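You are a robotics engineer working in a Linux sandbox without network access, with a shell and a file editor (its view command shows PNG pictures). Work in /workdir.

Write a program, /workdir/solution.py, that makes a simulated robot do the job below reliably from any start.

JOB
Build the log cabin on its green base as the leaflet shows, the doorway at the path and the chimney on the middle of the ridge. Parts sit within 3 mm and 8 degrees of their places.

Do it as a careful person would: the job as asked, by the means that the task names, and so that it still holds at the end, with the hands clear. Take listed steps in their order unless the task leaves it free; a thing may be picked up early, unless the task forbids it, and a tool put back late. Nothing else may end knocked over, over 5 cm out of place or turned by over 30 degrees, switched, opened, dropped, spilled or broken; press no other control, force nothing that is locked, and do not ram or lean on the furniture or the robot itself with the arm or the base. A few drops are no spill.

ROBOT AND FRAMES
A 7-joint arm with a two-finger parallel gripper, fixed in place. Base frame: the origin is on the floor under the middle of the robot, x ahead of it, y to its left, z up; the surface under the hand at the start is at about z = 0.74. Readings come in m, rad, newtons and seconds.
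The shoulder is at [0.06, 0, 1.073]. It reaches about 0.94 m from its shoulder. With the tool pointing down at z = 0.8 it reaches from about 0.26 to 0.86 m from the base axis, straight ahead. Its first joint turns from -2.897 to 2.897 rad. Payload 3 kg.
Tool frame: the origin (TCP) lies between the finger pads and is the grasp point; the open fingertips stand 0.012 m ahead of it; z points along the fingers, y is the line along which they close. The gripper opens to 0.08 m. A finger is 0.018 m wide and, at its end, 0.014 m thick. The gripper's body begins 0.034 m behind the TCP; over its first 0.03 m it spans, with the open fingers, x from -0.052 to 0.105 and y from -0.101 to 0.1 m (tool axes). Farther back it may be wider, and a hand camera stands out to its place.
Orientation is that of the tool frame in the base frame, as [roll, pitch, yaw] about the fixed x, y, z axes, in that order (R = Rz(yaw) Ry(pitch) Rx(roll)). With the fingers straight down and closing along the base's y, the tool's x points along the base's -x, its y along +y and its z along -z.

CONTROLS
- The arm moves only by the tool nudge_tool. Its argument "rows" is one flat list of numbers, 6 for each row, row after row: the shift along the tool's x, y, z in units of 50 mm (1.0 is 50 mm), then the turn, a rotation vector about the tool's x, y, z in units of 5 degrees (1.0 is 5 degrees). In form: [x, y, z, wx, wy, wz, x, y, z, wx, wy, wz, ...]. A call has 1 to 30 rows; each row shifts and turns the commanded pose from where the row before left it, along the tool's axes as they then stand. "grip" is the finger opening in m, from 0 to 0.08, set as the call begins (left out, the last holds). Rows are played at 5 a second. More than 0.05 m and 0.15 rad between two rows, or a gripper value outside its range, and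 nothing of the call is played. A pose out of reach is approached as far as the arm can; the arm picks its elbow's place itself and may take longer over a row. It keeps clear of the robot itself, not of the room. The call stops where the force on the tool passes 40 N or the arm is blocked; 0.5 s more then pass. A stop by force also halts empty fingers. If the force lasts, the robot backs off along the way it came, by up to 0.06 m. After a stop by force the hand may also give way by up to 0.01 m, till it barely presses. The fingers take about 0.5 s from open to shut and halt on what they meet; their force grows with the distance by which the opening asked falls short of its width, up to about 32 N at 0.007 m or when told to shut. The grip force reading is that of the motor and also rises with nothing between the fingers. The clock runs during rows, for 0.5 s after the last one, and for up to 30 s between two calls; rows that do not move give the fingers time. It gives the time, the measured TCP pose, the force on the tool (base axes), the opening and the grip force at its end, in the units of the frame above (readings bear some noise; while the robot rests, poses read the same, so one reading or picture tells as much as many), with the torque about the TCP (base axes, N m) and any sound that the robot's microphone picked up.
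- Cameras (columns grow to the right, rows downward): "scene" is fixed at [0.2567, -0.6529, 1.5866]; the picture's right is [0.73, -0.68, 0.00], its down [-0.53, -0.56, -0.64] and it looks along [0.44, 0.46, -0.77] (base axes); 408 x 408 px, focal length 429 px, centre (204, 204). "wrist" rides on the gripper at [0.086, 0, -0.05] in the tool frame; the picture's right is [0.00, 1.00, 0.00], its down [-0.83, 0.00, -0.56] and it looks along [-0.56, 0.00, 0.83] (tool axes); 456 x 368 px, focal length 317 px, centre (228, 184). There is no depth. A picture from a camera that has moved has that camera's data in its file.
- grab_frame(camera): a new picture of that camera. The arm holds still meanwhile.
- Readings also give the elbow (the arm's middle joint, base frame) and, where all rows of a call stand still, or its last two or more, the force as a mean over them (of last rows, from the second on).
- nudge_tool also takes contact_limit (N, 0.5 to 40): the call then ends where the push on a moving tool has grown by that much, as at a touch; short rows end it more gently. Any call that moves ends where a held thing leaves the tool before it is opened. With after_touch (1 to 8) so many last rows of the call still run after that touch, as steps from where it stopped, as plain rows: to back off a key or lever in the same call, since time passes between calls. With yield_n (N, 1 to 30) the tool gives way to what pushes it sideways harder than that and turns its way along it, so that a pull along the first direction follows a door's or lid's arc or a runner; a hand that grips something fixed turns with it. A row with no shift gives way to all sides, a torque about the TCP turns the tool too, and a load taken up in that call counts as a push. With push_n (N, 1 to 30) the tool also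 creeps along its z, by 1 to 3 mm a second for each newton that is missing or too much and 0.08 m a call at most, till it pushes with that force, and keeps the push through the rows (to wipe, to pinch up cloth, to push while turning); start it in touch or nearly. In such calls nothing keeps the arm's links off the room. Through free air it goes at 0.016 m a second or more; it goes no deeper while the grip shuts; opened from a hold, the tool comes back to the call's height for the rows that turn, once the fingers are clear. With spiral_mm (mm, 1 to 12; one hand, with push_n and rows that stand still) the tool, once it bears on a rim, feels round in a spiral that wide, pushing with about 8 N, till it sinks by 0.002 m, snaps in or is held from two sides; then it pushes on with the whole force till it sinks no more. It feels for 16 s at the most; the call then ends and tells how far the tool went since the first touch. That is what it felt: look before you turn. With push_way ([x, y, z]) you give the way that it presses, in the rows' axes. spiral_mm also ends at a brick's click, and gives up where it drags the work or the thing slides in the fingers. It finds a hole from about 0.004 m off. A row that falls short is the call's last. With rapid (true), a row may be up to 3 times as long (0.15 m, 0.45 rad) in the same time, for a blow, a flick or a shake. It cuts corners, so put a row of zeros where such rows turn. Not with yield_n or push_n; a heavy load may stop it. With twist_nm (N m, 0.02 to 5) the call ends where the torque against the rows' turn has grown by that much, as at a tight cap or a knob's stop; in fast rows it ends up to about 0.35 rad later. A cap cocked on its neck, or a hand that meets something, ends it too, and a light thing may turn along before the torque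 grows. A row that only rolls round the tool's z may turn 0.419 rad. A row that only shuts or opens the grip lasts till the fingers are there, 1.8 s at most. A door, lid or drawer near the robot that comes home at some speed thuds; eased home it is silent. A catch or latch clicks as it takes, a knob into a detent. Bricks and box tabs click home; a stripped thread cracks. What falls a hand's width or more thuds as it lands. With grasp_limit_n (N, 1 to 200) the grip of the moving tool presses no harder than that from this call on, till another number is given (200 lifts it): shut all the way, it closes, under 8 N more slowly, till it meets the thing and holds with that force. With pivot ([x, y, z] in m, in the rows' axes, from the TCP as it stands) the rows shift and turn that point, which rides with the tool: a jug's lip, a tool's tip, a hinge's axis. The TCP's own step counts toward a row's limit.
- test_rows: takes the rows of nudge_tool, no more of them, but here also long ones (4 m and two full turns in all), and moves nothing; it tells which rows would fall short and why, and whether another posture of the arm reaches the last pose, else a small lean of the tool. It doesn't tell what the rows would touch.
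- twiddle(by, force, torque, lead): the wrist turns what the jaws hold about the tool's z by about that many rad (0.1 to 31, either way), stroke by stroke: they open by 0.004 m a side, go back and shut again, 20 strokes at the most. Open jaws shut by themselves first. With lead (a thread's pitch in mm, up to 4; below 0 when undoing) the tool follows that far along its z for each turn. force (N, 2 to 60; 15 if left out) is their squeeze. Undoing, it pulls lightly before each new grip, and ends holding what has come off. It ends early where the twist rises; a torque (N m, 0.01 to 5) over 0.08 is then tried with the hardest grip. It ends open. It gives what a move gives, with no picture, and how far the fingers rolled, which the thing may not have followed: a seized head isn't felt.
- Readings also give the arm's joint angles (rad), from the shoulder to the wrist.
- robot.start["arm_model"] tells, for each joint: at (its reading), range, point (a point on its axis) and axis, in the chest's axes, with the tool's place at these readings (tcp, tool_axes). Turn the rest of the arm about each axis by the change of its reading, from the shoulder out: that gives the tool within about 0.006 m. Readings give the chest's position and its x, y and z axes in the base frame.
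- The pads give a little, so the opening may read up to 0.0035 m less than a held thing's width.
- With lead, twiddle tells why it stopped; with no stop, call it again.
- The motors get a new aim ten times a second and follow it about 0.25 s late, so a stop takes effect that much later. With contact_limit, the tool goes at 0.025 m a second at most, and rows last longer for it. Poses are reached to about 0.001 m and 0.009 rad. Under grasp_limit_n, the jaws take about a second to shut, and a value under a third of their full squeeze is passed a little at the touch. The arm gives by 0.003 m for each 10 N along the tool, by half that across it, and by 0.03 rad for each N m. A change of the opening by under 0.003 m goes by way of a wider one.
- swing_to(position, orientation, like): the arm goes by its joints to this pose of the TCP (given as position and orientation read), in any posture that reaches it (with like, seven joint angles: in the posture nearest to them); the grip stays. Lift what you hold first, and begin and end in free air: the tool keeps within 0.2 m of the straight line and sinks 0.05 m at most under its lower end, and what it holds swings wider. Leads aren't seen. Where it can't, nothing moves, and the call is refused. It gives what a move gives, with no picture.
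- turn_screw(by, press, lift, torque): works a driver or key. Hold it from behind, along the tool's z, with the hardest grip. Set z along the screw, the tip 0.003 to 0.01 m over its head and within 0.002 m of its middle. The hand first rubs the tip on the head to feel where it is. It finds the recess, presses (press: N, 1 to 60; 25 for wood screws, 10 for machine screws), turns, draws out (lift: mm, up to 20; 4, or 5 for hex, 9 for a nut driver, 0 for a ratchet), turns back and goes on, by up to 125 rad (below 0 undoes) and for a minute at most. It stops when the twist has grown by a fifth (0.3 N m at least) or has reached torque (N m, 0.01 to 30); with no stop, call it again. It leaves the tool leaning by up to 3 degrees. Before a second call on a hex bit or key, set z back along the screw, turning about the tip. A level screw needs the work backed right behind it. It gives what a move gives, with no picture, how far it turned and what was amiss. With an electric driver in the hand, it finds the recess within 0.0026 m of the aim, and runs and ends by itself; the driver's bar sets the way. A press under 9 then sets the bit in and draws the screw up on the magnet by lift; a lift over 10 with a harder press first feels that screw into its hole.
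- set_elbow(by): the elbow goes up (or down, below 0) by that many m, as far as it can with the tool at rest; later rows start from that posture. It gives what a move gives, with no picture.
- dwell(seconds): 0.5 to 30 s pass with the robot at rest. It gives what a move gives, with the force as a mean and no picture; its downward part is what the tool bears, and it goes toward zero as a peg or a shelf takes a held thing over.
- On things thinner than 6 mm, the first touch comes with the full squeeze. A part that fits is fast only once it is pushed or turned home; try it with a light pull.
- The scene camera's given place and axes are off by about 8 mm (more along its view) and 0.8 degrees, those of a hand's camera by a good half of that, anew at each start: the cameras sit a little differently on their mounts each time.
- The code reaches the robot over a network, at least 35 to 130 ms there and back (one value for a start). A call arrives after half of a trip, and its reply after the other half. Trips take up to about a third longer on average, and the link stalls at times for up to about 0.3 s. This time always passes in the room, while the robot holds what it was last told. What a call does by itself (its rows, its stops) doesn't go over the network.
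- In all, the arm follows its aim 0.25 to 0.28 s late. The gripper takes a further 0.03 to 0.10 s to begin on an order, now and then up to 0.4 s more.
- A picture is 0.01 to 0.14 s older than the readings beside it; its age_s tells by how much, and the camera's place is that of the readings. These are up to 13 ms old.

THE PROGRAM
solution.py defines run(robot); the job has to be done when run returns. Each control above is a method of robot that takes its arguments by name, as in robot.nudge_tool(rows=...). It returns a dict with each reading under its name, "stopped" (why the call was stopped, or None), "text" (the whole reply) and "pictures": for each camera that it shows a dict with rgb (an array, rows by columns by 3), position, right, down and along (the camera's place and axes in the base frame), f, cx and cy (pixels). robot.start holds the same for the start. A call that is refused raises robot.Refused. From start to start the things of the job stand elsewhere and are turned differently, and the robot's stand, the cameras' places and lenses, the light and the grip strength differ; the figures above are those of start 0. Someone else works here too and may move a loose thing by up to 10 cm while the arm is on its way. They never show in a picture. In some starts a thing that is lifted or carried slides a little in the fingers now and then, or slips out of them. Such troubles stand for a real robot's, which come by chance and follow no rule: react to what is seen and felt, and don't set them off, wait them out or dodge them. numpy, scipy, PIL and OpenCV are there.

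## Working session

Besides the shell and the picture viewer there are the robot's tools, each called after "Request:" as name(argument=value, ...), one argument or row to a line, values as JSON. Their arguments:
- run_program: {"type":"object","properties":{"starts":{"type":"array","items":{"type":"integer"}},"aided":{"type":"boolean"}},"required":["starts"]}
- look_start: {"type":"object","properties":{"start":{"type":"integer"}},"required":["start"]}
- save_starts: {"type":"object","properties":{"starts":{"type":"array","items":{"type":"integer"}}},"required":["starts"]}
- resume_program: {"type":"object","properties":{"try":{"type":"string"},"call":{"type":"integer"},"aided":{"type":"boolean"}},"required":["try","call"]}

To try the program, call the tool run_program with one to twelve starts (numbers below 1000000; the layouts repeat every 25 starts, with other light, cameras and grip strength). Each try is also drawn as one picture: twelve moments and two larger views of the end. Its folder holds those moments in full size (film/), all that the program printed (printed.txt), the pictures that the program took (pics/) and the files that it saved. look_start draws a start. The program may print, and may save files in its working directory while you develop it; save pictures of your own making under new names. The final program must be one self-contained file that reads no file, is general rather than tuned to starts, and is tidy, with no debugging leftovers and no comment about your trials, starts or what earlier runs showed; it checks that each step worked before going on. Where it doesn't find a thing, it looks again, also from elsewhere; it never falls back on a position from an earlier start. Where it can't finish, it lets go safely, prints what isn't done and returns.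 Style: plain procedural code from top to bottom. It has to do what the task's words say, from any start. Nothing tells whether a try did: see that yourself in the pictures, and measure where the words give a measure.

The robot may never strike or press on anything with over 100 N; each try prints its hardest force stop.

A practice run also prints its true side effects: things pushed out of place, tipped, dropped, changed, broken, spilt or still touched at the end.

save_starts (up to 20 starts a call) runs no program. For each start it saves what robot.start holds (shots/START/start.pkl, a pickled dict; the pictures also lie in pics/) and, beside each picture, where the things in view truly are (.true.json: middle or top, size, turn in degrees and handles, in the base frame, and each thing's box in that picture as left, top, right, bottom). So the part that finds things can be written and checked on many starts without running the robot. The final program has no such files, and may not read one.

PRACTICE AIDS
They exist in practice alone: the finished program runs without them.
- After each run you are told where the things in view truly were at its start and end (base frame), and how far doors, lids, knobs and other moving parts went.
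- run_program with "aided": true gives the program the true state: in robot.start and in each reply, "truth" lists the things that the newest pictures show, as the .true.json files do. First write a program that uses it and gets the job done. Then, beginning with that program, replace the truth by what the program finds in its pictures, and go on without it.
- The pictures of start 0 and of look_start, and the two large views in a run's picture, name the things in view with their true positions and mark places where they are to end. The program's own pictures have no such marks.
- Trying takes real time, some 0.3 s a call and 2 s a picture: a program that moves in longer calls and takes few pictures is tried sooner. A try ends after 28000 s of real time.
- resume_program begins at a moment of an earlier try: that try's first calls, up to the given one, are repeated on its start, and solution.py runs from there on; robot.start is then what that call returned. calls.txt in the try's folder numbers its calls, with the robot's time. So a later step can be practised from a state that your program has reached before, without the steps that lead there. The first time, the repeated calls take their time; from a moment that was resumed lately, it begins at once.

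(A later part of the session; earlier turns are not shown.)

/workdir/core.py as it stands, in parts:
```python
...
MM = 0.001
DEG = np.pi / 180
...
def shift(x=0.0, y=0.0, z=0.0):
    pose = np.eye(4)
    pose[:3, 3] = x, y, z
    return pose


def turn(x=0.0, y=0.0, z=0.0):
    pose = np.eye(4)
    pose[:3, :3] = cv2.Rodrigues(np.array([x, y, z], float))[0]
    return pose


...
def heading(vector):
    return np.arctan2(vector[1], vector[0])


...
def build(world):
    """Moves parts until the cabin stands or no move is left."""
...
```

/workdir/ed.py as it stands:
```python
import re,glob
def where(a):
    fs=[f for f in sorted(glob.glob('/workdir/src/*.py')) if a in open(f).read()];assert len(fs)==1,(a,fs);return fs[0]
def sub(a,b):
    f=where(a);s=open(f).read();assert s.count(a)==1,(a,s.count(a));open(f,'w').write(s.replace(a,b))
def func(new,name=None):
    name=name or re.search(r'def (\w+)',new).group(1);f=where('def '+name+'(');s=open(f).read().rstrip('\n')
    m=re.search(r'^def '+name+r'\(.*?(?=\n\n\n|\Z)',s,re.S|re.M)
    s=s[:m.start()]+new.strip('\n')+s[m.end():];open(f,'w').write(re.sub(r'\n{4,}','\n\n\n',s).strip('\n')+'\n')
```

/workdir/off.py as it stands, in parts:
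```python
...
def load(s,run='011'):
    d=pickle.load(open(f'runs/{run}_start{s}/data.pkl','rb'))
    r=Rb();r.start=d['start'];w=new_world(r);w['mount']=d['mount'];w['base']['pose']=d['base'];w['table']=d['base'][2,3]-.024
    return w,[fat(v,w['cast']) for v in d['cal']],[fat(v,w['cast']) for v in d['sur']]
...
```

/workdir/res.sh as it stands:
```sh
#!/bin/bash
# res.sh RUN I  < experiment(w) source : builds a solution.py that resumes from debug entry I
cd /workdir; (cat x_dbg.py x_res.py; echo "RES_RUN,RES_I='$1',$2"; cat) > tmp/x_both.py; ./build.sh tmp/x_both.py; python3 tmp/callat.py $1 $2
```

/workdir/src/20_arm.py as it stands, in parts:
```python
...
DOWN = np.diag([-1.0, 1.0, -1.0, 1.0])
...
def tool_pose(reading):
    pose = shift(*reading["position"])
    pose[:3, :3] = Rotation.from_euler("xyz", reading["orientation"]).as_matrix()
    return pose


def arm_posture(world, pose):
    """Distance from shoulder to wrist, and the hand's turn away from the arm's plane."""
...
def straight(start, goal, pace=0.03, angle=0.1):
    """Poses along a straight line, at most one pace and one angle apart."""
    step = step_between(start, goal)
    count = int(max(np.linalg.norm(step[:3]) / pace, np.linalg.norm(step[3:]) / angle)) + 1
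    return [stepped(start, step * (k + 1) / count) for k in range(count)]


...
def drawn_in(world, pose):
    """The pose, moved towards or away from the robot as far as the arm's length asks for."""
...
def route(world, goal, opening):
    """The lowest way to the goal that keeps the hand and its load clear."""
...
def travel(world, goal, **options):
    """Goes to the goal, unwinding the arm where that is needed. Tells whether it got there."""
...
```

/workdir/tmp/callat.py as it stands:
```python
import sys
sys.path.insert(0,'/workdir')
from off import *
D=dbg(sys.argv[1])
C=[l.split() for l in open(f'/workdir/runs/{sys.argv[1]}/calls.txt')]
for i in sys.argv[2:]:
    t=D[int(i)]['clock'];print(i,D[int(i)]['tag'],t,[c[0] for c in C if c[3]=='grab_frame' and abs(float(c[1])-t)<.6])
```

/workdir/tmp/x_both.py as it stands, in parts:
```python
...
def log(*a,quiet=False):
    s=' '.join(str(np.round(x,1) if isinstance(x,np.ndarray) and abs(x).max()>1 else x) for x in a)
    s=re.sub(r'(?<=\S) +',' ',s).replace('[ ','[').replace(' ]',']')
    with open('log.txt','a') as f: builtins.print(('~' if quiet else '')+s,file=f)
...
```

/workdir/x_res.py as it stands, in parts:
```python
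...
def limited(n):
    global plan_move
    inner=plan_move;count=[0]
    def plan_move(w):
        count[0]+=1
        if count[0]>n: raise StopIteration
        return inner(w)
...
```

```bash
cd /workdir && cp -r src tmp/src_033; ./lg.sh 033_start54 | cut -c1-220 | head -16; echo; ./lg.sh 033_start52 | cut -c1-260 | head -40
```

```text
cal [0. 0. 0. 0. 0. 0. 0.83 0.88 0.81 0.89 0.86 0.77] chim 0.076 [503.5 -398.5 770.5] 0.84 0 survey
found 19 mount [-3.2 -1. -9.4 -0.2 -0.4 -0.4] [635. -84.8 764.4]
3s t176 (642,213): c13=85 c14=83 h15=66 S3.9 R0.1 k16=74
4s t211 (436,223): c17=74 c18=87 h19=73(4/5) S-0.6 k20=75
5d t242 (472,64): c21=86 c22=79 SHORT [-2.9 -0.6 2.6 2. -2.6 -0.6 2.] [532.4 -37.1 834.6] [0.36 0.65] a turn about the tool's z of: [0.0, -5.585] chest position: [0.0, -0.0, 1.0731] chest axes: [[1.0, -0.0001, 0.0], [0.0
3s t309 (634,-44)*: unwound [-2.2 -0.3 2. 2.2 -2.5 -0.6 2.1] SHORT [-2.2 -0.3 2. 2.2 -2.5 -0.6 2.1] [498.8 18.6 939.1] [0.3 0.45] allow a turn about the tool's z of: [0.0, -5.934] chest position: [0.0, -0.0, 1.0731] ches
3s t520 (638,-43)*: c38=80(5/1)
3s t533 (635,-44)*: c39=81 c40=76 aside h41=72 h42=90 S-0.7 ?43 ?44 seen side log [322.5 -383.6 750.] 0.88
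3e t574 (668,-116)*: c45=23(7/90) blocked [-0.6 -0. -50. 0.2 -0.1 -0.2] [0.2, 0.5, 0.7] ?46 ?47 ?48 ?49 miss end log [639.7 -125.3 780.1] 0.4 seen end log [668.8 -116.8 773.5] 0.72
3e t638 (668,-116)*: c50=19(4/90) blocked [-0.9 -0.4 -49.7 0.1 -0.2 0.4] [0.6, -0.7, 0.5] ?51 ?52 ?53 ?54 miss end log [639.6 -127.7 782.] 0.4 seen end log [668.9 -116.9 773.5] 0.75
3e t702 (668,-116)*: c55=28(6/90) blocked [-0.9 -2. -49.5 -0. -0.2 0.8] [0.0, 0.3, -0.2] ?56 ?57 ?58 ?59 miss end log [639.5 -128. 782.4] 0.4 seen end log [669. -117.1 773.9] 0.71
3e t766 (669,-117)*: c60=12 blocked [0.3 -2.2 -50.3 0.3 -0.4 0.8] [0.3, -0.4, 0.9] ?61 ?62 ?63 ?64 SHORT [0.6 0.8 -0.2 1.2 -0.1 1.4 -0.7] [706.1 277.4 952.5] [0.67 0.78] turn about the tool's z of: [2.967, -3.142] chest 
3e t842 (668,-117)*: c65=33(7/90) blocked [-0.4 -0.3 -50.4 0.2 0. -0.2] [0.8, -0.1, 0.9] ?66 ?67 ?68 ?69 seen end log [668.7 -116.8 773.7] 0.7
3e t907 (668,-116)*: c70=20(6/5) blocked [-0.3 -0.8 -48.8 0.2 0. 0.2] [-0.6, 0.5, 1.0] ?71 ?72 ?73 ?74 miss end log [639.8 -116.9 773.7] 0.36 seen end log [668.7 -116.8 773.6] 0.71
3e t972 (668,-116)*: c75=9(3/90) blocked [0.9 1.7 -47.2 0. -0.2 0.4] [0.2, -0.3, 0.4] ?76 ?77 ?78 ?79 miss end log [640.2 -116.5 773.2] 0.37 seen end log [668.8 -117.1 773.9] 0.75
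3e t1041 (668,-117)*: c80=12(4/90) blocked [-0.5 -1.9 -48.2 0.2 -0. 1.] [-0.4, 0.2, 0.5] ?81 ?82 ?83 ?84 SHORT [0.6 0. 0.1 2.3 -0.2 1.1 -0.4] [405.4 283.9 951.3] [0.43 0.49] llow a turn about the tool's z of: [2.443, -3.

cal [0. 0. 0. 0. 0. 0. 0.85 0.89 0.82 0.89 0.85 0.79] chim 0.192 [462.1 -428.4 754.9] 0.86 0 survey
found 19 mount [1.6 -0.4 4.4 -0.2 -0.1 -0.5] [641.7 16.4 763.9]
1d t117 (660,141): c5=84 c6=76 h7=64 S3.5 R-0.1 k8=81
5d t241 (716,177): c21=86 c22=82 h23=68 S2.5 R-0.6 k24=72
6d t274 (458,142) up0.0,1.0*: c25=88 c26=64 aside h27=91 h28=85(2/0) S-2.0 ?29 ?30 seen door log [444.1 190.3 750.9] 0.82
7e t356 (507,-179): c35=91 c36=91 h37=66 S3.9 R-0.3 k38=68
9s t421 (687,308): c43=81 c44=84 h45=71 S3.3 R0.2 k46=72
11e t480 (642,-179): c51=88 c52=89 h53=63 S0.1 k54=67 k55=67
12s t513 (552,315): c56=81 c57=88 h58=63(5/6) S2.7 R-0.9 k59=68
13s t554 (732,305): c60=82 c61=88 h62=53(12/6) aside h63=69 h64=91 S0.5 65 FOLLOW [642.1 5.5 763.9] k66=69(2/1) k67=69(3/2) k68=69(3/3) WRONG [10, 11, 12] ?69 ?70 ?71 miss side log [605.5 263.3 758.8] 0.41 miss side log [612.5 248.3 758.2] 0.29 miss side log [
10s t650 (640,-37)*: c73=68 c74=61 c75=66 aside h76=62 h77=85 S-0.2 ?78 ?79 seen side log [382.7 332.3 749.6] 0.85
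10e t695 (570,3)*: c80=53 blocked [-1.2 0.4 -51. 0.1 0. -0.2] [0.1, 0.2, 0.7] ?81 ?82 miss end log [577.3 18.3 773.8] 0.37 miss end log [583.9 -21. 820.4] 0.21 miss end log [579.3 5.5 816.8] 0.25 miss end log [569.9 -8.2 819.1] 0.17 miss end log [568.2 18.2 82
10s t932 (642,44)*: c89=59 blocked [-2.4 1.1 -49.6 -0.2 0.3 -0.1] [0.2, 0.0, 0.0] ?90 ?91 miss side log [632.6 56.7 774.1] 0.4 seen side log [656.2 57.4 772.6] 0.51 miss end log [566.1 12.2 770.1] 0.21 miss end log [570.2 2.5 770.7] 0.3 miss end log [566.5 -7.
9s t967 (641,-34)*: c94=63 c95=67 c96=62(2/0) aside h97=51 h98=81 S1.1 ?99 ?100 seen side log [322.6 130.7 750.] 0.87
8e t1028 (713,4)*: c101=66 c102=65 c103=61 aside h104=65 h105=92 S0.1 ?106 ?107 seen end log [563.7 -187.7 757.3] 0.79
7d t1074 (572,46)*: c108=18(1/6) blocked [-2. -2.2 -51.9 0. -0.2 -0.2] [0.1, 0.5, 0.4] ?109 ?110 seen door log [575.7 110.9 752.] 0.69
6d t1092 (570,-33)*: c111=16(5/5) blocked [-3. 0.9 -50.2 0. -0.2 0.1] [-0.5, -0.5, 0.3] ?112 ?113 miss door log [626.5 125.9 749.7] 0.39 seen door log [650.4 126.3 757.5] 0.52
5s t1109 (642,45)*: c114=79 c115=80 aside h116=76 h117=89 S-0.8 ?118 ?119 seen side log [324.8 -389.3 749.6] 0.88
4s t1154 (640,-34)*: c120=73 c121=61 c122=64 aside h123=49 h124=77(4/14) S23.5 ?125 ?126 seen side log [578.1 -265. 758.5] 0.56
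3e t1194 (631,45)*: c127=15(2/87) ?128 ?129 seen end log [455.6 35.5 748.3] 0.81 SHORT [0.2 0.8 0.5 1.2 -0.2 1.4 0.7] [641.3 396.2 983.] [0.67 -0.58] 538] chest position: [-0.0, 0.0001, 1.073] chest axes: [[1.0, 0.0001, 0.0], [-0.0001, 1.0, 0.0], [0.0, 0.0, 1.
3d t1275 (595,16) up0.0,1.0*: c133=46(3/2) blocked [-1.1 0.5 -49.7 -0.1 -0.1 -0.4] [0.4, 0.3, 0.2] ?134 ?135 seen door log [595.5 16.8 771.8] 0.82
3d t1294 (595,16) up0.0,1.0*: c136=76 c137=63 aside h138=75 h139=74 S-0.2 ?140 ?141 seen door log [519.7 211.3 759.] 0.78
5d t1401 (519,211): c150=88 c151=85 h152=67 S0.2 k153=72 seen roof panel [332.3 -168. 752.3] 0.82 seen roof panel [710.1 -462.3 757.] 0.87 seen gable [619.4 -288.4 770.5] 0.82 seen gable [789.4 -183. 759.1] 0.86 seen side log [322.4 130.7 749.7] 0.87 seen side
END 1509.7 door 0.74 [-0.1 -0.1 0.7] 0.8 | door 0.69 [0.5 -0.1 0.4] 0.6 | end 0.78 [0.1 -0.1 0.4] 0.6 | side 0.65 [-0.1 0.2 0.4] 0.4 | side 0.64 [-0. 0.7 0.4] 0.1 | door 0.64 [-0.5 -0.3 0.3] 0.1
```

```bash
cd /workdir && grep -v '^~' runs/033_start54/log.txt | sed -n '/^5 door/,/^3 end/p' | cut -c1-150 | head -60; grep -n "unwound" runs/033_start54/log.txt | head -5; grep -c swing runs/033_start*/calls.txt
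```

```text
5 door log t 242.3 from [472.9 64.3 755.5] [-0.27 -0.06 0.96] grasp [0. 0. 11.] [0. 0. -1.] 62 [0. 0. 1.] True
   21 close [-0. 0.1 -0.1 0.3 -0.4 0.8] 0.86
   22 close [-0.1 0.2 0.2 0.8 0.2 1.8] 0.79
   SHORT [-2.9 -0.6 2.6 2. -2.6 -0.6 2.] [532.4 -37.1 834.6] [0.36 0.65] a turn about the tool's z of: [0.0, -5.585] chest position: [0.0, -0.0, 1.073
   unwound [-2.8 -0.5 2.6 2. -2.6 -0.6 2.]
   aside 0.0414
   23 hold [-0.2 -0. 0.9 0.5 0. -0.1] 0.68
   SHORT [-2.8 -0.5 2.6 2. -2.6 -0.6 2.1] [525.2 -19.8 860.7] [0.35 0.57] s allow a turn about the tool's z of: [0.0, -5.76] chest position: [0.0, -0.
   unwound [-2.7 -0.5 2.5 2.1 -2.6 -0.6 2.1]
   24 hold [-0.2 -0. 0.3 0.4 0. -0.] 0.66
   seat [169.6 -32.2 77. 7.3 -3.8 1.4] [-0.4, 0.2, 0.7] 0.0414 free
   unwound [-2.3 -0.5 2.3 2.2 -2.4 -0.6 2.1]
   SHORT [-2.3 -0.5 2.3 2.2 -2.4 -0.6 2.1] [496.2 60. 857.5] [0.32 0.39] allow a turn about the tool's z of: [0.0, -6.109] chest position: [0.0, -0.0,
   unwound [-2.3 -0.5 2.3 2.2 -2.4 -0.6 2.1]
   25 check [-0.4 0.7 0.3 1.2 0.2 0.4] 0.71
   unwound [-2.4 -0.4 2.3 2.2 -2.5 -0.6 2.1]
   SHORT [-2.4 -0.4 2.3 2.2 -2.5 -0.6 2.1] [499.5 46.6 881.8] [0.32 0.44] allow a turn about the tool's z of: [0.0, -5.934] chest position: [0.0, -0.0
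   unwound [-2.3 -0.4 2.3 2.2 -2.5 -0.6 2.1]
   26 check [-0.8 0.9 0.8 2.3 0.2 0.3] 0.69
   unwound [-2.3 -0.4 2.2 2.2 -2.5 -0.6 2.1]
   SHORT [-2.3 -0.4 2.2 2.2 -2.5 -0.6 2.1] [497.8 38.8 901.] [0.31 0.42] allow a turn about the tool's z of: [0.0, -5.934] chest position: [0.0, -0.0,
   unwound [-2.3 -0.4 2.2 2.2 -2.5 -0.6 2.1]
   27 check [-0.6 0.8 0.7 2. 0.2 0.3] 0.66
   WRONG [3]
   unwound [-2.3 -0.3 2.2 2.2 -2.5 -0.6 2.1]
   SHORT [-2.3 -0.3 2.2 2.2 -2.5 -0.6 2.1] [496.8 32. 914.9] [0.3 0.41] allow a turn about the tool's z of: [0.0, -5.934] chest position: [0.0, -0.0, 
   unwound [-2.2 -0.3 2.1 2.2 -2.5 -0.6 2.1]
   28 search
   unwound [-2.2 -0.3 2.1 2.2 -2.5 -0.6 2.1]
   SHORT [-2.2 -0.3 2.1 2.2 -2.5 -0.6 2.1] [497.8 25.3 924.4] [0.3 0.43] allow a turn about the tool's z of: [0.0, -5.934] chest position: [0.0, -0.0,
   unwound [-2.2 -0.3 2.1 2.2 -2.5 -0.6 2.1]
   29 search
   seen side log [656.6 -131.6 773.5] 0.68
   seen door log [558.4 98.9 758.] 0.91
3 side log t 309.5 from [634.4 -44. 784.4] [-0. 0.04 1.] grasp [-20. 0. 6.] [0. 0. -1.] 34 [0. 0. 1.] False
   unwound [-2.2 -0.3 2. 2.2 -2.5 -0.6 2.1]
   SHORT [-2.2 -0.3 2. 2.2 -2.5 -0.6 2.1] [498.8 18.6 939.1] [0.3 0.45] allow a turn about the tool's z of: [0.0, -5.934] chest position: [0.0, -0.0, 
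   unwound [-2.1 -0.3 2. 2.2 -2.5 -0.6 2.1]
   blocked [114.6 65.2 -152.1 4.4 -17.2 -26.9] [-0.5, 0.2, -0.3] 
   unwound [-2. -0.3 1.9 2.2 -2.5 -0.6 2.1]
   SHORT [-2. -0.3 1.9 2.2 -2.5 -0.6 2.1] [496.9 13.4 956.] [0.29 0.44] allow a turn about the tool's z of: [0.0, -5.934] chest position: [0.0, -0.0, 
   unwound [-2. -0.2 1.9 2.2 -2.5 -0.6 2.1]
   30 search
   unwound [-2. -0.2 1.8 2.3 -2.5 -0.6 2.1]
   SHORT [-2. -0.3 1.8 2.3 -2.5 -0.6 2.1] [497.9 8. 961.5] [0.29 0.47] rn about the tool's z of: [0.0, -5.934] chest position: [-0.0001, -0.0, 1.0731]
   unwound [-2. -0.2 1.8 2.3 -2.6 -0.6 2.1]
   31 search
   miss side log [699.8 -44. 790.2] 0.39
   unwound [-2. -0.2 1.8 2.2 -2.6 -0.6 2.1]
   SHORT [-2.5 -0.2 2.4 2.1 -2.9 -0.6 2.] [532. -6.4 978.4] [0.32 0.91] llow a turn about the tool's z of: [0.175, -5.585] chest position: [0.0, -0.0,
   unwound [-2.5 -0.2 2.4 2.1 -2.9 -0.6 2.]
   32 search
   unwound [-2.5 -0.2 2.4 2.1 -2.9 -0.6 1.9]
   SHORT [-2.5 -0.2 2.3 2.1 -2.9 -0.6 1.9] [536.4 -9.1 985.7] [0.33 0.95] n about the tool's z of: [0.175, -5.411] chest position: [0.0001, -0.0, 1.07
   unwound [-2.5 -0.2 2.3 2.1 -2.9 -0.6 1.9]
   33 search
   unwound [-2.4 -0.2 2.3 2.1 -2.9 -0.6 2.]
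   SHORT [-2.4 -0.2 2.3 2.1 -2.9 -0.6 2.] [538. -9.3 991.1] [0.33 0.92] llow a turn about the tool's z of: [0.175, -5.585] chest position: [0.0, -0.0,
   unwound [-2.4 -0.2 2.3 2.1 -2.9 -0.6 2.]
   unwound [-2.4 -0.2 2.3 2.1 -2.9 -0.6 2.]
2:~   unwound [-0.6 -0.4 0.4 2.3 0.2 1.2 -0.2]
77:   unwound [-2.8 -0.5 2.6 2. -2.6 -0.6 2.]
81:   unwound [-2.7 -0.5 2.5 2.1 -2.6 -0.6 2.1]
85:   unwound [-2.3 -0.5 2.3 2.2 -2.4 -0.6 2.1]
87:   unwound [-2.3 -0.5 2.3 2.2 -2.4 -0.6 2.1]
runs/033_start50/calls.txt:0
runs/033_start51/calls.txt:0
runs/033_start52/calls.txt:6
runs/033_start53/calls.txt:0
runs/033_start54/calls.txt:18
runs/033_start57/calls.txt:1
runs/033_start58/calls.txt:0
runs/033_start60/calls.txt:1
runs/033_start61/calls.txt:1
runs/033_start66/calls.txt:6
```

```bash
cd /workdir && sed -n '/^4 side/,/^5 door/p' runs/033_start54/log.txt | cut -c1-170 | head -20; sed -n 120,126p runs/033_start54/calls.txt | cut -c1-200; ls runs/033_start54 | head; ls runs/033_start54/pics | head -5; cat runs/033_start54/pics/$(ls runs/033_start54/pics | grep json | sed -n 30p); grep -n "def look" -A32 src/30_see.py; python3 - <<'E'
import pickle
s=pickle.load(open('/workdir/shots/0/start.pkl','rb'))
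print(s['arm_model'])
E
```

```text
4 side log t 211.8 from [436.2 223.2 756.] [0.06 -0.02 1.] grasp [-20. 0. 6.] [0. 0. -1.] 34 [0. -0. 1.] True
   17 close [0.2 -0.1 -0.6 -0.4 0. -0.] 0.74
   18 close [-0.1 -0.1 0.1 -0.1 0. 0.] 0.87
~   width 0.0143 [0.0, -0.6, 0.0] [0.3 1.5] [0.2 1.4]
   19 hold [-0.7 0.3 -4.1 -0. 5.1 -0.1] 0.73
   seat [0.47 0.33 -0.57 0.09 0.07 0.26] [0.6, -0.1, 1.5] 0.0143 es on the row's line, as far along as the tool got
~   centred [0.47 0.33 -0.3 0.09 0.07 0.26]
~   20 check [0.5 -0.3 0.2 0.1 -0. -0.2] 0.72
~   20 check [0.2 -0.2 0.1 -0.4 -0. 0.1] 0.69
   20 check [0.7 0.5 -0.1 0.1 -0.2 0.3] 0.75
5 door log t 242.3 from [472.9 64.3 755.5] [-0.27 -0.06 0.96] grasp [0. 0. 11.] [0. 0. -1.] 62 [0. 0. 1.] True
120 221.9 s grab_frame
121 223.6 s nudge_tool
122 225.2 s nudge_tool
123 228.5 s nudge_tool
124 228.6 s grab_frame
125 230.6 s nudge_tool
126 231.4 s nudge_tool
calls.txt
dbg.pkl
film
film.png
log.txt
pics
printed.txt
solution.py
000_scene.json
000_scene.png
000_wrist.json
000_wrist.png
002_wrist.json
{"position": [0.4425, -0.164, 0.8154], "right": [0.8398, 0.543, 0.0018], "down": [0.448, -0.6946, 0.5629], "along": [0.3069, -0.472, -0.8265], "f": 317.0, "cx": 228.0, "cy": 184.0, "age_s": 0.051}114:def look(world, target, distance, yaw, tilt):
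115-    """A picture of the target, looking along yaw and tilted from straight down."""
116-    pose = viewpoint(world, target, distance, yaw, tilt)
117-    if pose is not None:
118-        travel(world, pose, grip=WIDE_OPEN)
119-    return snap(world)
120-
121-
122-# ---------------------------------------------------------------- fitting outlines
123-
124-def outline(shape, pose, view, hiders=()):
125-    """The shape's edge samples that the view shows: indices, pixels, normals, and which are on its rim."""
126-    points, tangents, normals_a, normals_b = shape["samples"].transpose(1, 0, 2)
127-    eye = apply(inverse(pose), view["camera"][:3, 3])
128-    facing_a, facing_b = (((eye - points) * normals).sum(1) > 0 for normals in (normals_a, normals_b))
129-    crease = facing_a & facing_b & ((normals_a * normals_b).sum(1) < 0.6)
130-    outward = normals_a + normals_b
131-    index = np.nonzero((facing_a != facing_b) | crease)[0]
132-    index = index[first_hit(shape["solids"], eye, points[index] + 0.1 * MM * outward[index]) > 0.995]
133-    index = index[in_sight(view, apply(pose, points[index]), hiders)]
134-    pixels = project(view, apply(pose, points[index]))
135-    along = project(view, apply(pose, points[index] + 0.1 * MM * tangents[index])) - pixels
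136-    away = project(view, apply(pose, points[index] + 0.1 * MM * outward[index])) - pixels
137-    normals = along[:, ::-1] * (1, -1) / (np.linalg.norm(along, axis=1)[:, None] + 1e-12)
138-    normals *= np.where((normals * away).sum(1) < 0, -1, 1)[:, None]
139-    sideways = normals @ (inverse(pose) @ view["camera"])[:3, :2].T
140-    beyond = points[index] + sideways * np.linalg.norm(points[index] - eye, axis=1)[:, None] * 1.2 / view["f"]
141-    rim = np.zeros(len(index), bool)
142-    for colour in set(shape["colours"][index]):
143-        own = shape["colours"][index] == colour
144-        rim[own] = np.isinf(first_hit([s for s in shape["solids"] if s["colour"] == colour], eye, beyond[own]))
145-    return index, pixels, normals, rim
146-
{'at': [0.05637, -0.4756, -0.82711, 2.38534, -0.38327, 1.12207, -0.53913], 'range': [[-2.86234, 2.86234], [-1.72788, 1.72788], [-2.86234, 2.86234], [0.10472, 3.03687], [-2.86234, 2.86234], [-0.57596, 3.12414], [-3.64774, 2.07694]], 'point': [[0.06, 0.0, 0.0], [0.06, 0.0, 0.0], [-0.0845, -0.0081, 0.2809], [-0.0315, -0.066, 0.3065], [0.2781, -0.287, 0.2088], [0.2781, -0.287, 0.2088], [0.3537, -0.3321, 0.1017]], 'axis': [[0.0, 0.0, 1.0], [-0.0563, 0.9984, 0.0], [-0.4571, -0.0258, 0.889], [0.6152, 0.7127, 0.337], [0.7733, -0.4622, -0.434], [0.5131, 0.8583, 0.0001], [-0.0002, 0.0002, -1.0]], 'slides': [False, False, False, False, False, False, False], 'tcp': [0.3536, -0.3321, 0.0017], 'tool_axes': [[-1.0, -0.0003, 0.0002], [-0.0003, 1.0, 0.0002], [-0.0002, 0.0002, -1.0]]}
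```

```bash
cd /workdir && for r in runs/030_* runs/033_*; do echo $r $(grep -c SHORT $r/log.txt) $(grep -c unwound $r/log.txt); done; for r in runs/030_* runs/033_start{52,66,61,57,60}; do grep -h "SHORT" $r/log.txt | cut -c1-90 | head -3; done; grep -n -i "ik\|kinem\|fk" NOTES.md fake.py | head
```

```text
runs/030_start27 0 1
runs/030_start30 0 1
runs/030_start36 0 0
runs/030_start41 1 0
runs/030_start44 0 0
runs/030_start46 0 1
runs/030_start47 0 2
runs/030_start48 0 0
runs/030_start49 1 0
runs/030_start63 0 0
runs/033_start50 3 0
runs/033_start51 0 0
runs/033_start52 1 6
runs/033_start53 1 0
runs/033_start54 35 54
runs/033_start57 1 1
runs/033_start58 0 0
runs/033_start60 0 1
runs/033_start61 0 1
runs/033_start66 2 6
   SHORT [-0.2 0.5 0.1 1.9 -0.1 0.7 -1.5] [675.9 -60.2 840.5] [0.5 1.6] 0.0003], [-0.0002,
   SHORT [0.4 0.7 -0.4 1.9 0.5 0.6 -1.7] [692.6 14.4 816.] [0.5 1.4] 3, 0.0008], [0.0003, 
   SHORT [0.2 0.8 0.5 1.2 -0.2 1.4 0.7] [641.3 396.2 983.] [0.67 -0.58] 538] chest positio
   SHORT [0.6 0.7 -0.5 1.9 0.5 0.7 -0.6] [686.5 73.3 834.8] [0.54 0.33] , -0.0001], [0.000
   SHORT [0.6 0.6 -0.1 1.9 0.2 0.6 -1.2] [602.7 293.5 791.9] [0.5 1.1] 0.0, 0.0001], [0.0,
   SHORT [-0.4 0.5 -0.4 2.2 2.5 0.2 -2.4] [432.3 -408.9 823.9] [0.38 0.15] [[1.0, 0.0001, 
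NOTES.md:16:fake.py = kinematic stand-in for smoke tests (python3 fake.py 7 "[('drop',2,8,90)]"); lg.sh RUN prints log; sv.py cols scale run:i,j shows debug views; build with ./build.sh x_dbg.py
fake.py:1:"""Kinematic stand-in for smoke tests: python3 fake.py LAYOUT [events]"""
fake.py:90:            g=min((gap_between(s.w['base']['pose']@place,t['pose']@a) for t in s.w['loose'] if t['kind']==kind for a in t['shape']['alike']),key=lambda g:g[0]+g[1]*.02)
```

```bash
cd /workdir && cat x_res.py; ./res.sh 033_start54 20 <<'E'
def experiment(w):
    global play
    p0=play
    def play(world,path,**o):
        for k in range(0,len(path),3):
            ok=p0(world,path[k:k+3],**o)
            log('J',np.array(world['reading']['joint angles']).round(2),world['tool'][:3,3]/MM,world['tool'][:3,2],round(arm_posture(world,world['tool'])[1]/DEG))
            if not ok: 
                if not world['reading']['stopped']: raise SystemError('short')
                return False
        return True
    limited(1);build(w)
E
```

```text
def _resume(robot):
    def entries(run):
        D=[]
        with open(f'/workdir/runs/{run}/dbg.pkl','rb') as f:
            while True:
                try: D.append(pickle.load(f))
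                except EOFError: return D
    full=lambda t: dict({'moves':0,'failures':0,**t},shape=SHAPES[t['kind']])
    D=entries(RES_RUN);d=D[RES_I];t=tool_pose(robot.start)
    w=dict(robot=robot,reading=robot.start,cast=d['cast'],mount=d['mount'],base=make_thing('base',d['base']),leaflet=make_thing('leaflet',d['leaflet']),built=[full(x) for x in d['built']],loose=[full(x) for x in d['loose']],boards=D[0]['boards'],shoulder=d['shoulder'],lens=d['lens'],table=d['table'],tool=t,aim=t,workbench=make_thing('workbench',d['workbench']),held=None,hold=None,failed=[],doubt=None)
    return w
def limited(n):
    global plan_move
    inner=plan_move;count=[0]
    def plan_move(w):
        count[0]+=1
        if count[0]>n: raise StopIteration
        return inner(w)
def _run(robot):
    w=_resume(robot)
    try: experiment(w)
    except StopIteration: pass
20 check 242.3 ['133']
```

Request:
resume_program(
  try="033_start54",
  call=133,
)

```text
start 54: the program ran to its end; ended at 261 s after 17 calls; force stops 0; side effects: door log is still touched; picture: runs/034_start54/film.png
truly, at the start (base frame, m): cabin base middle [0.62, -0.085, 0.757], turned -90.0 degrees; side wall log middle [0.436, 0.223, 0.755], turned -160.0 degrees; side wall log middle [0.553, 0.213, 0.759], turned -90.0 degrees; side wall log middle [0.598, 0.213, 0.759], turned -90.0 degrees; side wall log middle [0.643, 0.213, 0.759], turned -90.0 degrees; side wall log middle [0.688, 0.213, 0.759], turned -90.0 degrees; side wall log middle [0.733, 0.213, 0.759], turned -90.0 degrees; door log middle [0.473, 0.064, 0.755], turned -12.0 degrees; end wall log middle [0.49, -0.237, 0.759], turned 123.0 degrees; door log middle [0.605, 0.037, 0.759], turned -3.0 degrees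; end wall log middle [0.552, -0.279, 0.759], turned -90.0 degrees; door log middle [0.704, 0.089, 0.759], turned 124.0 degrees; end wall log middle [0.599, -0.295, 0.759], turned 80.0 degrees; door log middle [0.772, 0.093, 0.75], turned 88.0 degrees; end wall log middle [0.642, -0.279, 0.759], turned -90.0 degrees; cabin gable middle [0.687, -0.279, 0.77], turned -90.0 degrees
truly, at the end (base frame, m): cabin base middle [0.62, -0.085, 0.757], turned -90.0 degrees; side wall log middle [0.636, -0.045, 0.783], turned -180.0 degrees; side wall log middle [0.553, 0.213, 0.759], turned -90.0 degrees; side wall log middle [0.598, 0.213, 0.759], turned -90.0 degrees; side wall log middle [0.635, -0.125, 0.783], turned -180.0 degrees; side wall log middle [0.688, 0.213, 0.759], turned -90.0 degrees; side wall log middle [0.733, 0.213, 0.759], turned -90.0 degrees; door log middle [0.481, 0.05, 0.824], turned -19.0 degrees; end wall log middle [0.706, -0.085, 0.774], turned -90.0 degrees; door log middle [0.564, -0.045, 0.774], turned -90.0 degrees; end wall log middle [0.552, -0.279, 0.759], turned -90.0 degrees; door log middle [0.704, 0.089, 0.759], turned 124.0 degrees; end wall log middle [0.599, -0.295, 0.759], turned 80.0 degrees; end wall log middle [0.642, -0.279, 0.759], turned -90.0 degrees; cabin gable middle [0.687, -0.279, 0.77], turned -90.0 degrees; roof panel middle [0.644, -0.409, 0.76], turned 0.0 degrees
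CRASH SystemError('short')
```

```bash
cd /workdir && cut -c1-150 runs/034_start54/log.txt
```

```text
5 door log t 242.3 from [472.9 64.3 755.5] [-0.27 -0.06 0.96] grasp [0. 0. 11.] [0. 0. -1.] 62 [0. 0. 1.] True
J [-1.3 0.4 1.2 2.2 -0.6 0.8 -1.2] [605. -102.7 958.5] [0.03 -0.09 -1.] 89
J [-1.9 0.3 1.9 2.5 -0.6 0.6 -1.] [536.9 -7.5 960.2] [0.15 -0.05 -0.99] 79
J [-2.2 0.5 2.3 2.8 -0.8 0.5 -0.6] [456. 63.8 961.8] [0.28 0.01 -0.96] 68
J [-2.1 0.2 2.1 2.8 -0.9 0.2 -0.6] [456.5 63.8 903.1] [0.28 0.01 -0.96] 67
J [-2.6 -0.2 2.8 2.8 -0.2 -0.2 -1.] [457.2 64.5 815.3] [0.28 0.01 -0.96] 67
   0 close [-0.2 -0.1 -0. 0.3 -0.4 0.9] 0.86
J [-2.7 -0.4 2.8 2.8 -0.3 -0.3 -1.] [463.6 64.8 787.5] [0.29 0.01 -0.96] 68
J [-2.7 -0.4 2.8 2.8 -0.4 -0.3 -0.8] [466.6 64.6 778.2] [0.29 0.01 -0.96] 68
J [-2.6 -0.4 2.7 2.7 -0.5 -0.3 -0.7] [468.6 64.5 770.5] [0.29 0.01 -0.96] 68
J [-2.6 -0.5 2.6 2.7 -0.6 -0.4 -0.6] [469.7 65. 766.8] [0.29 0.01 -0.96] 68
   1 close [0.3 0.3 0.2 0.7 0. 1.1] 0.83
J [-2.6 -0.5 2.6 2.7 -0.6 -0.4 -0.6] [469.7 65. 766.8] [0.29 0.01 -0.96] 68
J [-2.6 -0.5 2.6 2.7 -0.6 -0.4 -0.6] [469.7 65. 766.8] [0.29 0.01 -0.96] 68
~   width 0.0415 [-0.5, 0.3, -0.4] [-0.93 -0.75] [-0.93 -0.75]
J [-2.6 -0.4 2.6 2.7 -0.7 -0.3 -0.6] [469.8 64.6 781.6] [0.29 0.01 -0.96] 68
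J [-2.6 -0.4 2.6 2.7 -0.7 -0.3 -0.6] [470.2 64.8 791.7] [0.29 0.01 -0.96] 68
J [-2.8 -0.2 2.8 2.8 -0.8 -0.1 -0.6] [470.2 65.3 836.7] [0.29 0.01 -0.96] 68
J [-2.9 -0.2 2.9 2.8 -0.7 -0.1 -0.6] [478.5 51.3 835.3] [0.28 0. -0.96] 64
Traceback (most recent call last):
  File "solution.py", line 1812, in run
    try: _run(robot)
         ~~~~^^^^^^^
  File "solution.py", line 1837, in _run
    try: experiment(w)
         ~~~~~~~~~~^^^
  File "solution.py", line 1851, in experiment
    limited(1);build(w)
               ~~~~~^^^
  File "solution.py", line 1744, in build
    elif pick_up(world, move) and (not deliver(world, move) or move["final"]):
                                       ~~~~~~~^^^^^^^^^^^^^
  File "solution.py", line 1611, in deliver
    if travel(world, shift(z=25 * MM) @ move["goal"] @ inverse(world["hold"])) and seat(world, grasp, move["goal"]):
       ~~~~~~^^^^^^^^^^^^^^^^^^^^^^^^^^^^^^^^^^^^^^^^^^^^^^^^^^^^^^^^^^^^^^^^^
  File "solution.py", line 448, in travel
    if play(world, route(world, goal, options.get("grip", 0)), **options):
       ~~~~^^^^^^^^^^^^^^^^^^^^^^^^^^^^^^^^^^^^^^^^^^^^^^^^^^^^^^^^^^^^^^
  File "solution.py", line 1848, in play
    if not world['reading']['stopped']: raise SystemError('short')
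                                        ^^^^^^^^^^^^^^^^^^^^^^^^^^
SystemError: short
```

```bash
cd /workdir && python3 - <<'E'
from ed import *
func('''def take_reading(world, reading):
    world.update(reading=reading, tool=tool_pose(reading), aim=tool_pose(reading))


def shoulder_twist(world):
    return abs(world["reading"]["joint angles"][0] - heading(world["tool"][:3, 3]))


def wound_up(world):
    """Whether the shoulder or the wrist has turned over, which brings it near its limits."""
    return shoulder_twist(world) > 1.5 or abs(world["reading"]["joint angles"][4]) > 2.1


def unwind(world):
    """Brings the arm, high over the table, back into a posture with the elbow up."""
    bearing = heading(world["base"]["pose"][:3, 3])
    rest = turn(z=bearing) @ shift(0.5, 0, world["table"] + 0.38) @ DOWN
    above = shift(z=(rest - world["aim"])[2, 3]) @ world["aim"]
    play(world, [drawn_in(world, pose) for pose in straight(world["aim"], above)])
    play(world, route(world, rest, 0))
    if world["tool"][2, 3] > rest[2, 3] - 0.12:
        try:
            take_reading(world, world["robot"].swing_to(
                position=rest[:3, 3].tolist(), orientation=Rotation.from_matrix(rest[:3, :3]).as_euler("xyz").tolist(),
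                like=[bearing, 0, 0, 2.2, 0, 1.2, -0.8]))
        except world["robot"].Refused:
            log("   REFUSED swing", np.array(world["reading"]["joint angles"]))
            print("The arm keeps its posture.")
    log("   unwound", np.array(world["reading"]["joint angles"]))
''','unwind')
func('''def travel(world, goal, **options):
    """Goes to the goal with the elbow up, unwinding the arm where that is needed. Tells whether it got there."""
    for second_time in (False, True):
        if second_time or wound_up(world):
            unwind(world)
        elif shoulder_twist(world) > 0.5 and not world["held"]:
            log("   elbow", np.array(world["reading"]["joint angles"]), world["tool"][:3, 3] / MM, world["reading"]["clock"], quiet=True)
            take_reading(world, world["robot"].set_elbow(by=0.1))
            log("   elbow", np.array(world["reading"]["joint angles"]), world["tool"][:3, 3] / MM, world["reading"]["clock"], quiet=True)
        arrived = play(world, route(world, goal, options.get("grip", 0)), **options)
        log("   SHORT", np.array(world["reading"]["joint angles"]), world["tool"][:3, 3] / MM, (world["reading"]["stopped"] or "")[:40], quiet=arrived)
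        if world["reading"]["stopped"] or arrived and not wound_up(world):
            break
    return arrived
''')
E
./res.sh 033_start54 20 <<'E'
def experiment(w):
    limited(2);build(w)
    for k in range(2):
        try:
            r=w['robot'].set_elbow(by=0.1);log(r['joint angles'],r['stopped'],r['text'][:200])
        except w['robot'].Refused as e: log('refused',e)
E
```

```text
20 check 242.3 ['133']
```

Request:
resume_program(
  try="033_start54",
  call=133,
)

```text
start 54: the program ran to its end; ended at 321 s after 52 calls; force stops 0; side effects: none; picture: runs/035_start54/film.png
truly, at the start (base frame, m): cabin base middle [0.62, -0.085, 0.757], turned -90.0 degrees; side wall log middle [0.436, 0.223, 0.755], turned -160.0 degrees; side wall log middle [0.553, 0.213, 0.759], turned -90.0 degrees; side wall log middle [0.598, 0.213, 0.759], turned -90.0 degrees; side wall log middle [0.643, 0.213, 0.759], turned -90.0 degrees; side wall log middle [0.688, 0.213, 0.759], turned -90.0 degrees; side wall log middle [0.733, 0.213, 0.759], turned -90.0 degrees; door log middle [0.473, 0.064, 0.755], turned -12.0 degrees; end wall log middle [0.49, -0.237, 0.759], turned 123.0 degrees; door log middle [0.605, 0.037, 0.759], turned -3.0 degrees; end wall log middle [0.552, -0.279, 0.759], turned -90.0 degrees; door log middle [0.704, 0.089, 0.759], turned 124.0 degrees; end wall log middle [0.599, -0.295, 0.759], turned 80.0 degrees; door log middle [0.772, 0.093, 0.75], turned 88.0 degrees; end wall log middle [0.642, -0.279, 0.759], turned -90.0 degrees; cabin gable middle [0.687, -0.279, 0.77], turned -90.0 degrees
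truly, at the end (base frame, m): cabin base middle [0.62, -0.085, 0.757], turned -90.0 degrees; side wall log middle [0.636, -0.045, 0.783], turned -180.0 degrees; side wall log middle [0.553, 0.213, 0.759], turned -90.0 degrees; side wall log middle [0.598, 0.213, 0.759], turned -90.0 degrees; side wall log middle [0.635, -0.125, 0.783], turned 180.0 degrees; side wall log middle [0.688, 0.213, 0.759], turned -90.0 degrees; side wall log middle [0.733, 0.213, 0.759], turned -90.0 degrees; door log middle [0.564, -0.125, 0.793], turned -90.0 degrees; end wall log middle [0.706, -0.085, 0.774], turned -90.0 degrees; door log middle [0.564, -0.045, 0.774], turned -90.0 degrees; end wall log middle [0.552, -0.279, 0.759], turned -90.0 degrees; door log middle [0.444, 0.236, 0.75], turned 118.0 degrees; end wall log middle [0.599, -0.295, 0.759], turned 80.0 degrees; door log middle [0.564, -0.125, 0.774], turned 90.0 degrees; end wall log middle [0.642, -0.279, 0.759], turned -90.0 degrees; cabin gable middle [0.687, -0.279, 0.77], turned -90.0 degrees
```

```bash
cd /workdir && grep -v "check\|close" runs/035_start54/log.txt | cut -c1-200; ./lg.sh 033_start61 | cut -c1-260 | tail -8;  ./lg.sh 033_start66 | cut -c1-260 | head -16
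```

```text
5 door log t 242.3 from [472.9 64.3 755.5] [-0.27 -0.06 0.96] grasp [0. 0. 11.] [0. 0. -1.] 62 [0. 0. 1.] True
~   elbow [-1.2 0.4 1.1 2. -0.6 1. -1.2] [624.9 -139.9 960.4] 242.3
~   elbow [-0.9 0.3 0.8 2.1 -0.4 0.9 -1.3] [625.4 -139.7 960.] 243.9
~   SHORT [-1.2 0.5 1.1 2.7 -1.7 0.4 0.1] [454.5 65.3 814.5] 
~   width 0.0413 [-0.7, -0.7, 0.3] [-0.24 -0.02] [-0.17 -0.09]
~   SHORT [-1.3 0.6 1. 2.3 -0.9 0.7 0.3] [564.3 -123.9 830.5] 
   2 hold [-0.1 -0. 0.5 -0.2 0. -0.] 0.5
   seat [-0.6 -0. 2.7 -0.1 -0.1 0.2] [0.3, -0.7, 0.8] 0.0413 es on the row's line, as far along as the tool got
   rub [0.36 0.06 -0.1 -0.09 -0.08 0.15] [0.4, 0.3, 1.6]
~   centred [0.61 0.06 -0.3 -0.09 -0.08 0.15]
~   elbow [-1.3 0.6 1. 2.3 -0.8 0.7 0.3] [563.7 -124.8 853.2] 277.7
~   elbow [-0.8 0.3 0.5 2.3 -0.3 0.5 -0.] [564.3 -125. 854.1] 279.4
~   SHORT [-0.9 0.3 0.7 2.1 -0.4 0.9 -1.4] [625. -141.7 962.8] 
6 door log t 283.2 from [704.4 89.3 758.7] [-0.01 0.01 1.] grasp [0. 0. 6.] [0. 0. -1.] 34 [0. 0. 1.] False
~   elbow [-0.9 0.3 0.7 2.1 -0.4 0.9 -1.4] [625. -141.7 962.8] 283.2
~   elbow [-0.5 0.2 0.3 2.1 -0.2 0.9 -1.5] [625. -141.6 963.] 286.6
~   SHORT [-0.2 0.7 0.4 1.8 -0.4 0.7 -1.8] [704.1 89.8 814.9] 
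~   width 0.0143 [-0.1, 0.8, -0.3] [-0.3 0.22] [-0.3 0.22]
   aside 0.0143
   6 hold [-0. -0.3 0.5 0. 0.4 0.] 0.91
~   SHORT [0.1 0.4 0.4 2.5 -0.6 0.3 -1.1] [442.3 236.9 779.3] 
   7 hold [-0. 0.3 0.3 -0. -0. -0.] 0.85
   seat [-0.57 0.05 0.2 0.03 -0.31 0.35] [-0.2, 0.4, 0.1] 0.0143 es on the row's line, as far along as the tool got
~   DROPPED 311.5 [443.7 236.3 804.7] 0.023
~   elbow [-0. 0.3 0.5 2.5 -0.5 0.3 -1.2] [443.7 236.3 804.7] 311.5
~   elbow [0.4 0.3 0.1 2.6 -0.1 0.3 -1.5] [444. 236. 804.6] 312.9
~   SHORT [0.5 0. 0.1 2.3 0. 1.1 0.1] [428.4 229.6 954.7] 
   8 search
~   SHORT [0.5 -0.1 0.1 2.5 -0.4 0.9 -1.] [450.1 216.1 973.9] 
   9 search
   seen door log [444. 235.6 750.1] 0.84
5d t245 (794,192): c21=87 c22=84 h23=46 S4.0 R0.1 k24=69
7e t315 (597,-195): c29=89 c30=90 h31=63 S3.2 R-0.2 k32=68
8s t348 (591,315): c33=80 c34=86 h35=66 S2.8 R-1.0 k36=71
13s t509 (820,322) up0.0,1.0*: c53=71 stroke [0.3 -1.1 0.3] [0.1, 1.3, 3.9] ?54 ?55 seen side log [842.1 246.9 746.6] 0.8
13s t564 (842,246) up0.0,1.0*: c56=77 stroke [-0.4 0.53 0.51] [0.0, 0.9, 4.8] ?57 ?58 seen side log [834.7 260.5 747.2] 0.85
13s t606 (834,260) up0.0,1.0*: c59=76 aside h60=73(2/7) h61=73 S1.1 ?62 ?63 seen side log [639. 287.6 755.5] 0.81
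13s t676 (639,287) up0.0,1.0*: c64=70 c65=61 c66=73 aside h67=65(2/0) h68=70 S-0.2 ?69 ?70 miss side log [655.1 367.9 755.1] 0.3 miss side log [636. 368.2 759.3] 0.31 miss side log [704.5 340. 755.5] 0.31 ?71 ?72 miss side log [652.6 280.6 758.] 0.09 miss side
END 974.2 door 0.37 [0.1 -0.1 0.3] 1.2 | end 0.45 [-0.2 0.1 0.2] 0.3 | side 0.48 [0.1 -0.3 -0.9] 0.2 | side 0.63 [-0. -0.4 -0.1] 0.1 | end 0.52 [-0.1 -0.1 -0.4] 0.6 | end 0.56 [-0.8 0.2 -0.4] 0.3 | side 0.59 [-0. -0.3 0.] 0.5
cal [0. 0. 0. 0. 0. 0. 0.83 0.86 0.78 0.82 0.86 0.77] chim 0.12 [490. -393.6 755.3] 0.82 0 survey
found 19 mount [3.3 5.1 2.4 -0. -0.3 -0.1] [706.8 18.2 764.3]
1d t111 (639,169): c5=0 blocked [-0.1 -1.1 -50.1 -0.2 -0. 0.1] [-0.3, 0.4, -0.2] ?6 ?7 seen door log [701.7 189.8 758.7] 0.75
1d t125 (588,182): c8=86 c9=84 h10=56 S3.5 R-0.3 k11=76
7e t305 (647,-179): c32=82 c33=86 h34=63 S-0.1 k35=70 k36=68
8s t338 (647,312): c37=79 c38=85 DROPPED 360.1 [685.9 75.9 859.7] 0.0 k39=64 ?40 ?41 seen side log [685.2 162.6 765.6] 0.79
8s t372 (496,348): c42=73 c43=74 h44=74 S-1.0 k45=70 k46=68
9s t414 (602,312): c47=78 c48=85 DROPPED 432.8 [601.9 293. 815.3] 0.0001 k49=69 ?50 ?51 seen side log [602.5 310.6 758.6] 0.77
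10e t481 (490,-147): c56=92 c57=93 h58=56 S2.8 R-0.5 k59=56
12s t542 (685,162) up-0.1,1.0*: c64=87 c65=88 aside h66=86 h67=83 S-1.3 ?68 ?69 seen side log [431.7 255.5 747.9] 0.83
12s t607 (431,255) up0.0,1.0*: c70=82 c71=82 aside h72=79 h73=77 S-0.1 ?74 ?75 miss side log [407.7 412.4 749.8] 0.22 miss side log [429.5 416.5 749.9] 0.25 miss side log [482.8 396. 750.4] 0.21 miss side log [495.5 380.6 750.4] 0.25 ?76 ?77
12s t764 (836,403) up0.0,1.0*: c78=83 stroke [44.9 -1.3 -14.8] [0.0, 0.8, 0.9] stopped in row 22: the force on the tool changed by as much ?79 ?80 seen side log [821.4 407.3 748.1] 0.83 ?81 ?82 seen side log [394.2 237.6 747.8] 0.82
12s t877 (394,237) up-0.0,1.0*: c83=77 c84=80 aside h85=76 h86=72 S-0.8 ?87 ?88 miss side log [442.2 400. 749.9] 0.33 miss side log [357.4 415.4 747.3] 0.28 miss side log [372.9 419.3 749.9] 0.32 miss side log [426. 382.2 747.5] 0.13 ?89 ?90 miss side log [312
12s t1033 (821,407) up0.0,1.0*: c91=73 stroke [0.7 -1.7 -2.5] [-1.1, -0.3, 2.9] ?92 ?93 seen side log [839.4 323.7 747.6] 0.8 ?94 ?95 miss side log [312.1 352.1 749.7] 0.28 miss side log [363.1 341.7 750.2] 0.04 miss side log [328.6 351.4 747.5] 0.11 miss side
12s t1152 (839,323) up-0.0,1.0*: c96=70 stroke [-0.8 1.9 0.] [-0.5, 2.0, 4.4] ?97 ?98 seen side log [836.2 311.7 748.2] 0.8 ?99 ?100 miss side log [362.8 341.7 750.1] 0.04 miss side log [312.2 352.1 749.8] 0.3 miss side log [328.8 351.3 747.5] 0.12 miss side l
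12s t1272 (836,311) up-0.0,1.0*: c101=72 stroke [0.62 0.39 0.] [-0.5, 0.4, 4.5] ?102 ?103 seen side log [836.7 301.7 748.2] 0.81 ?104 ?105 miss side log [333.6 352.4 747.4] 0.1 miss side log [333.7 352.4 747.4] 0.1 miss side log [363.8 342.6 750.] 0.04 miss si
```

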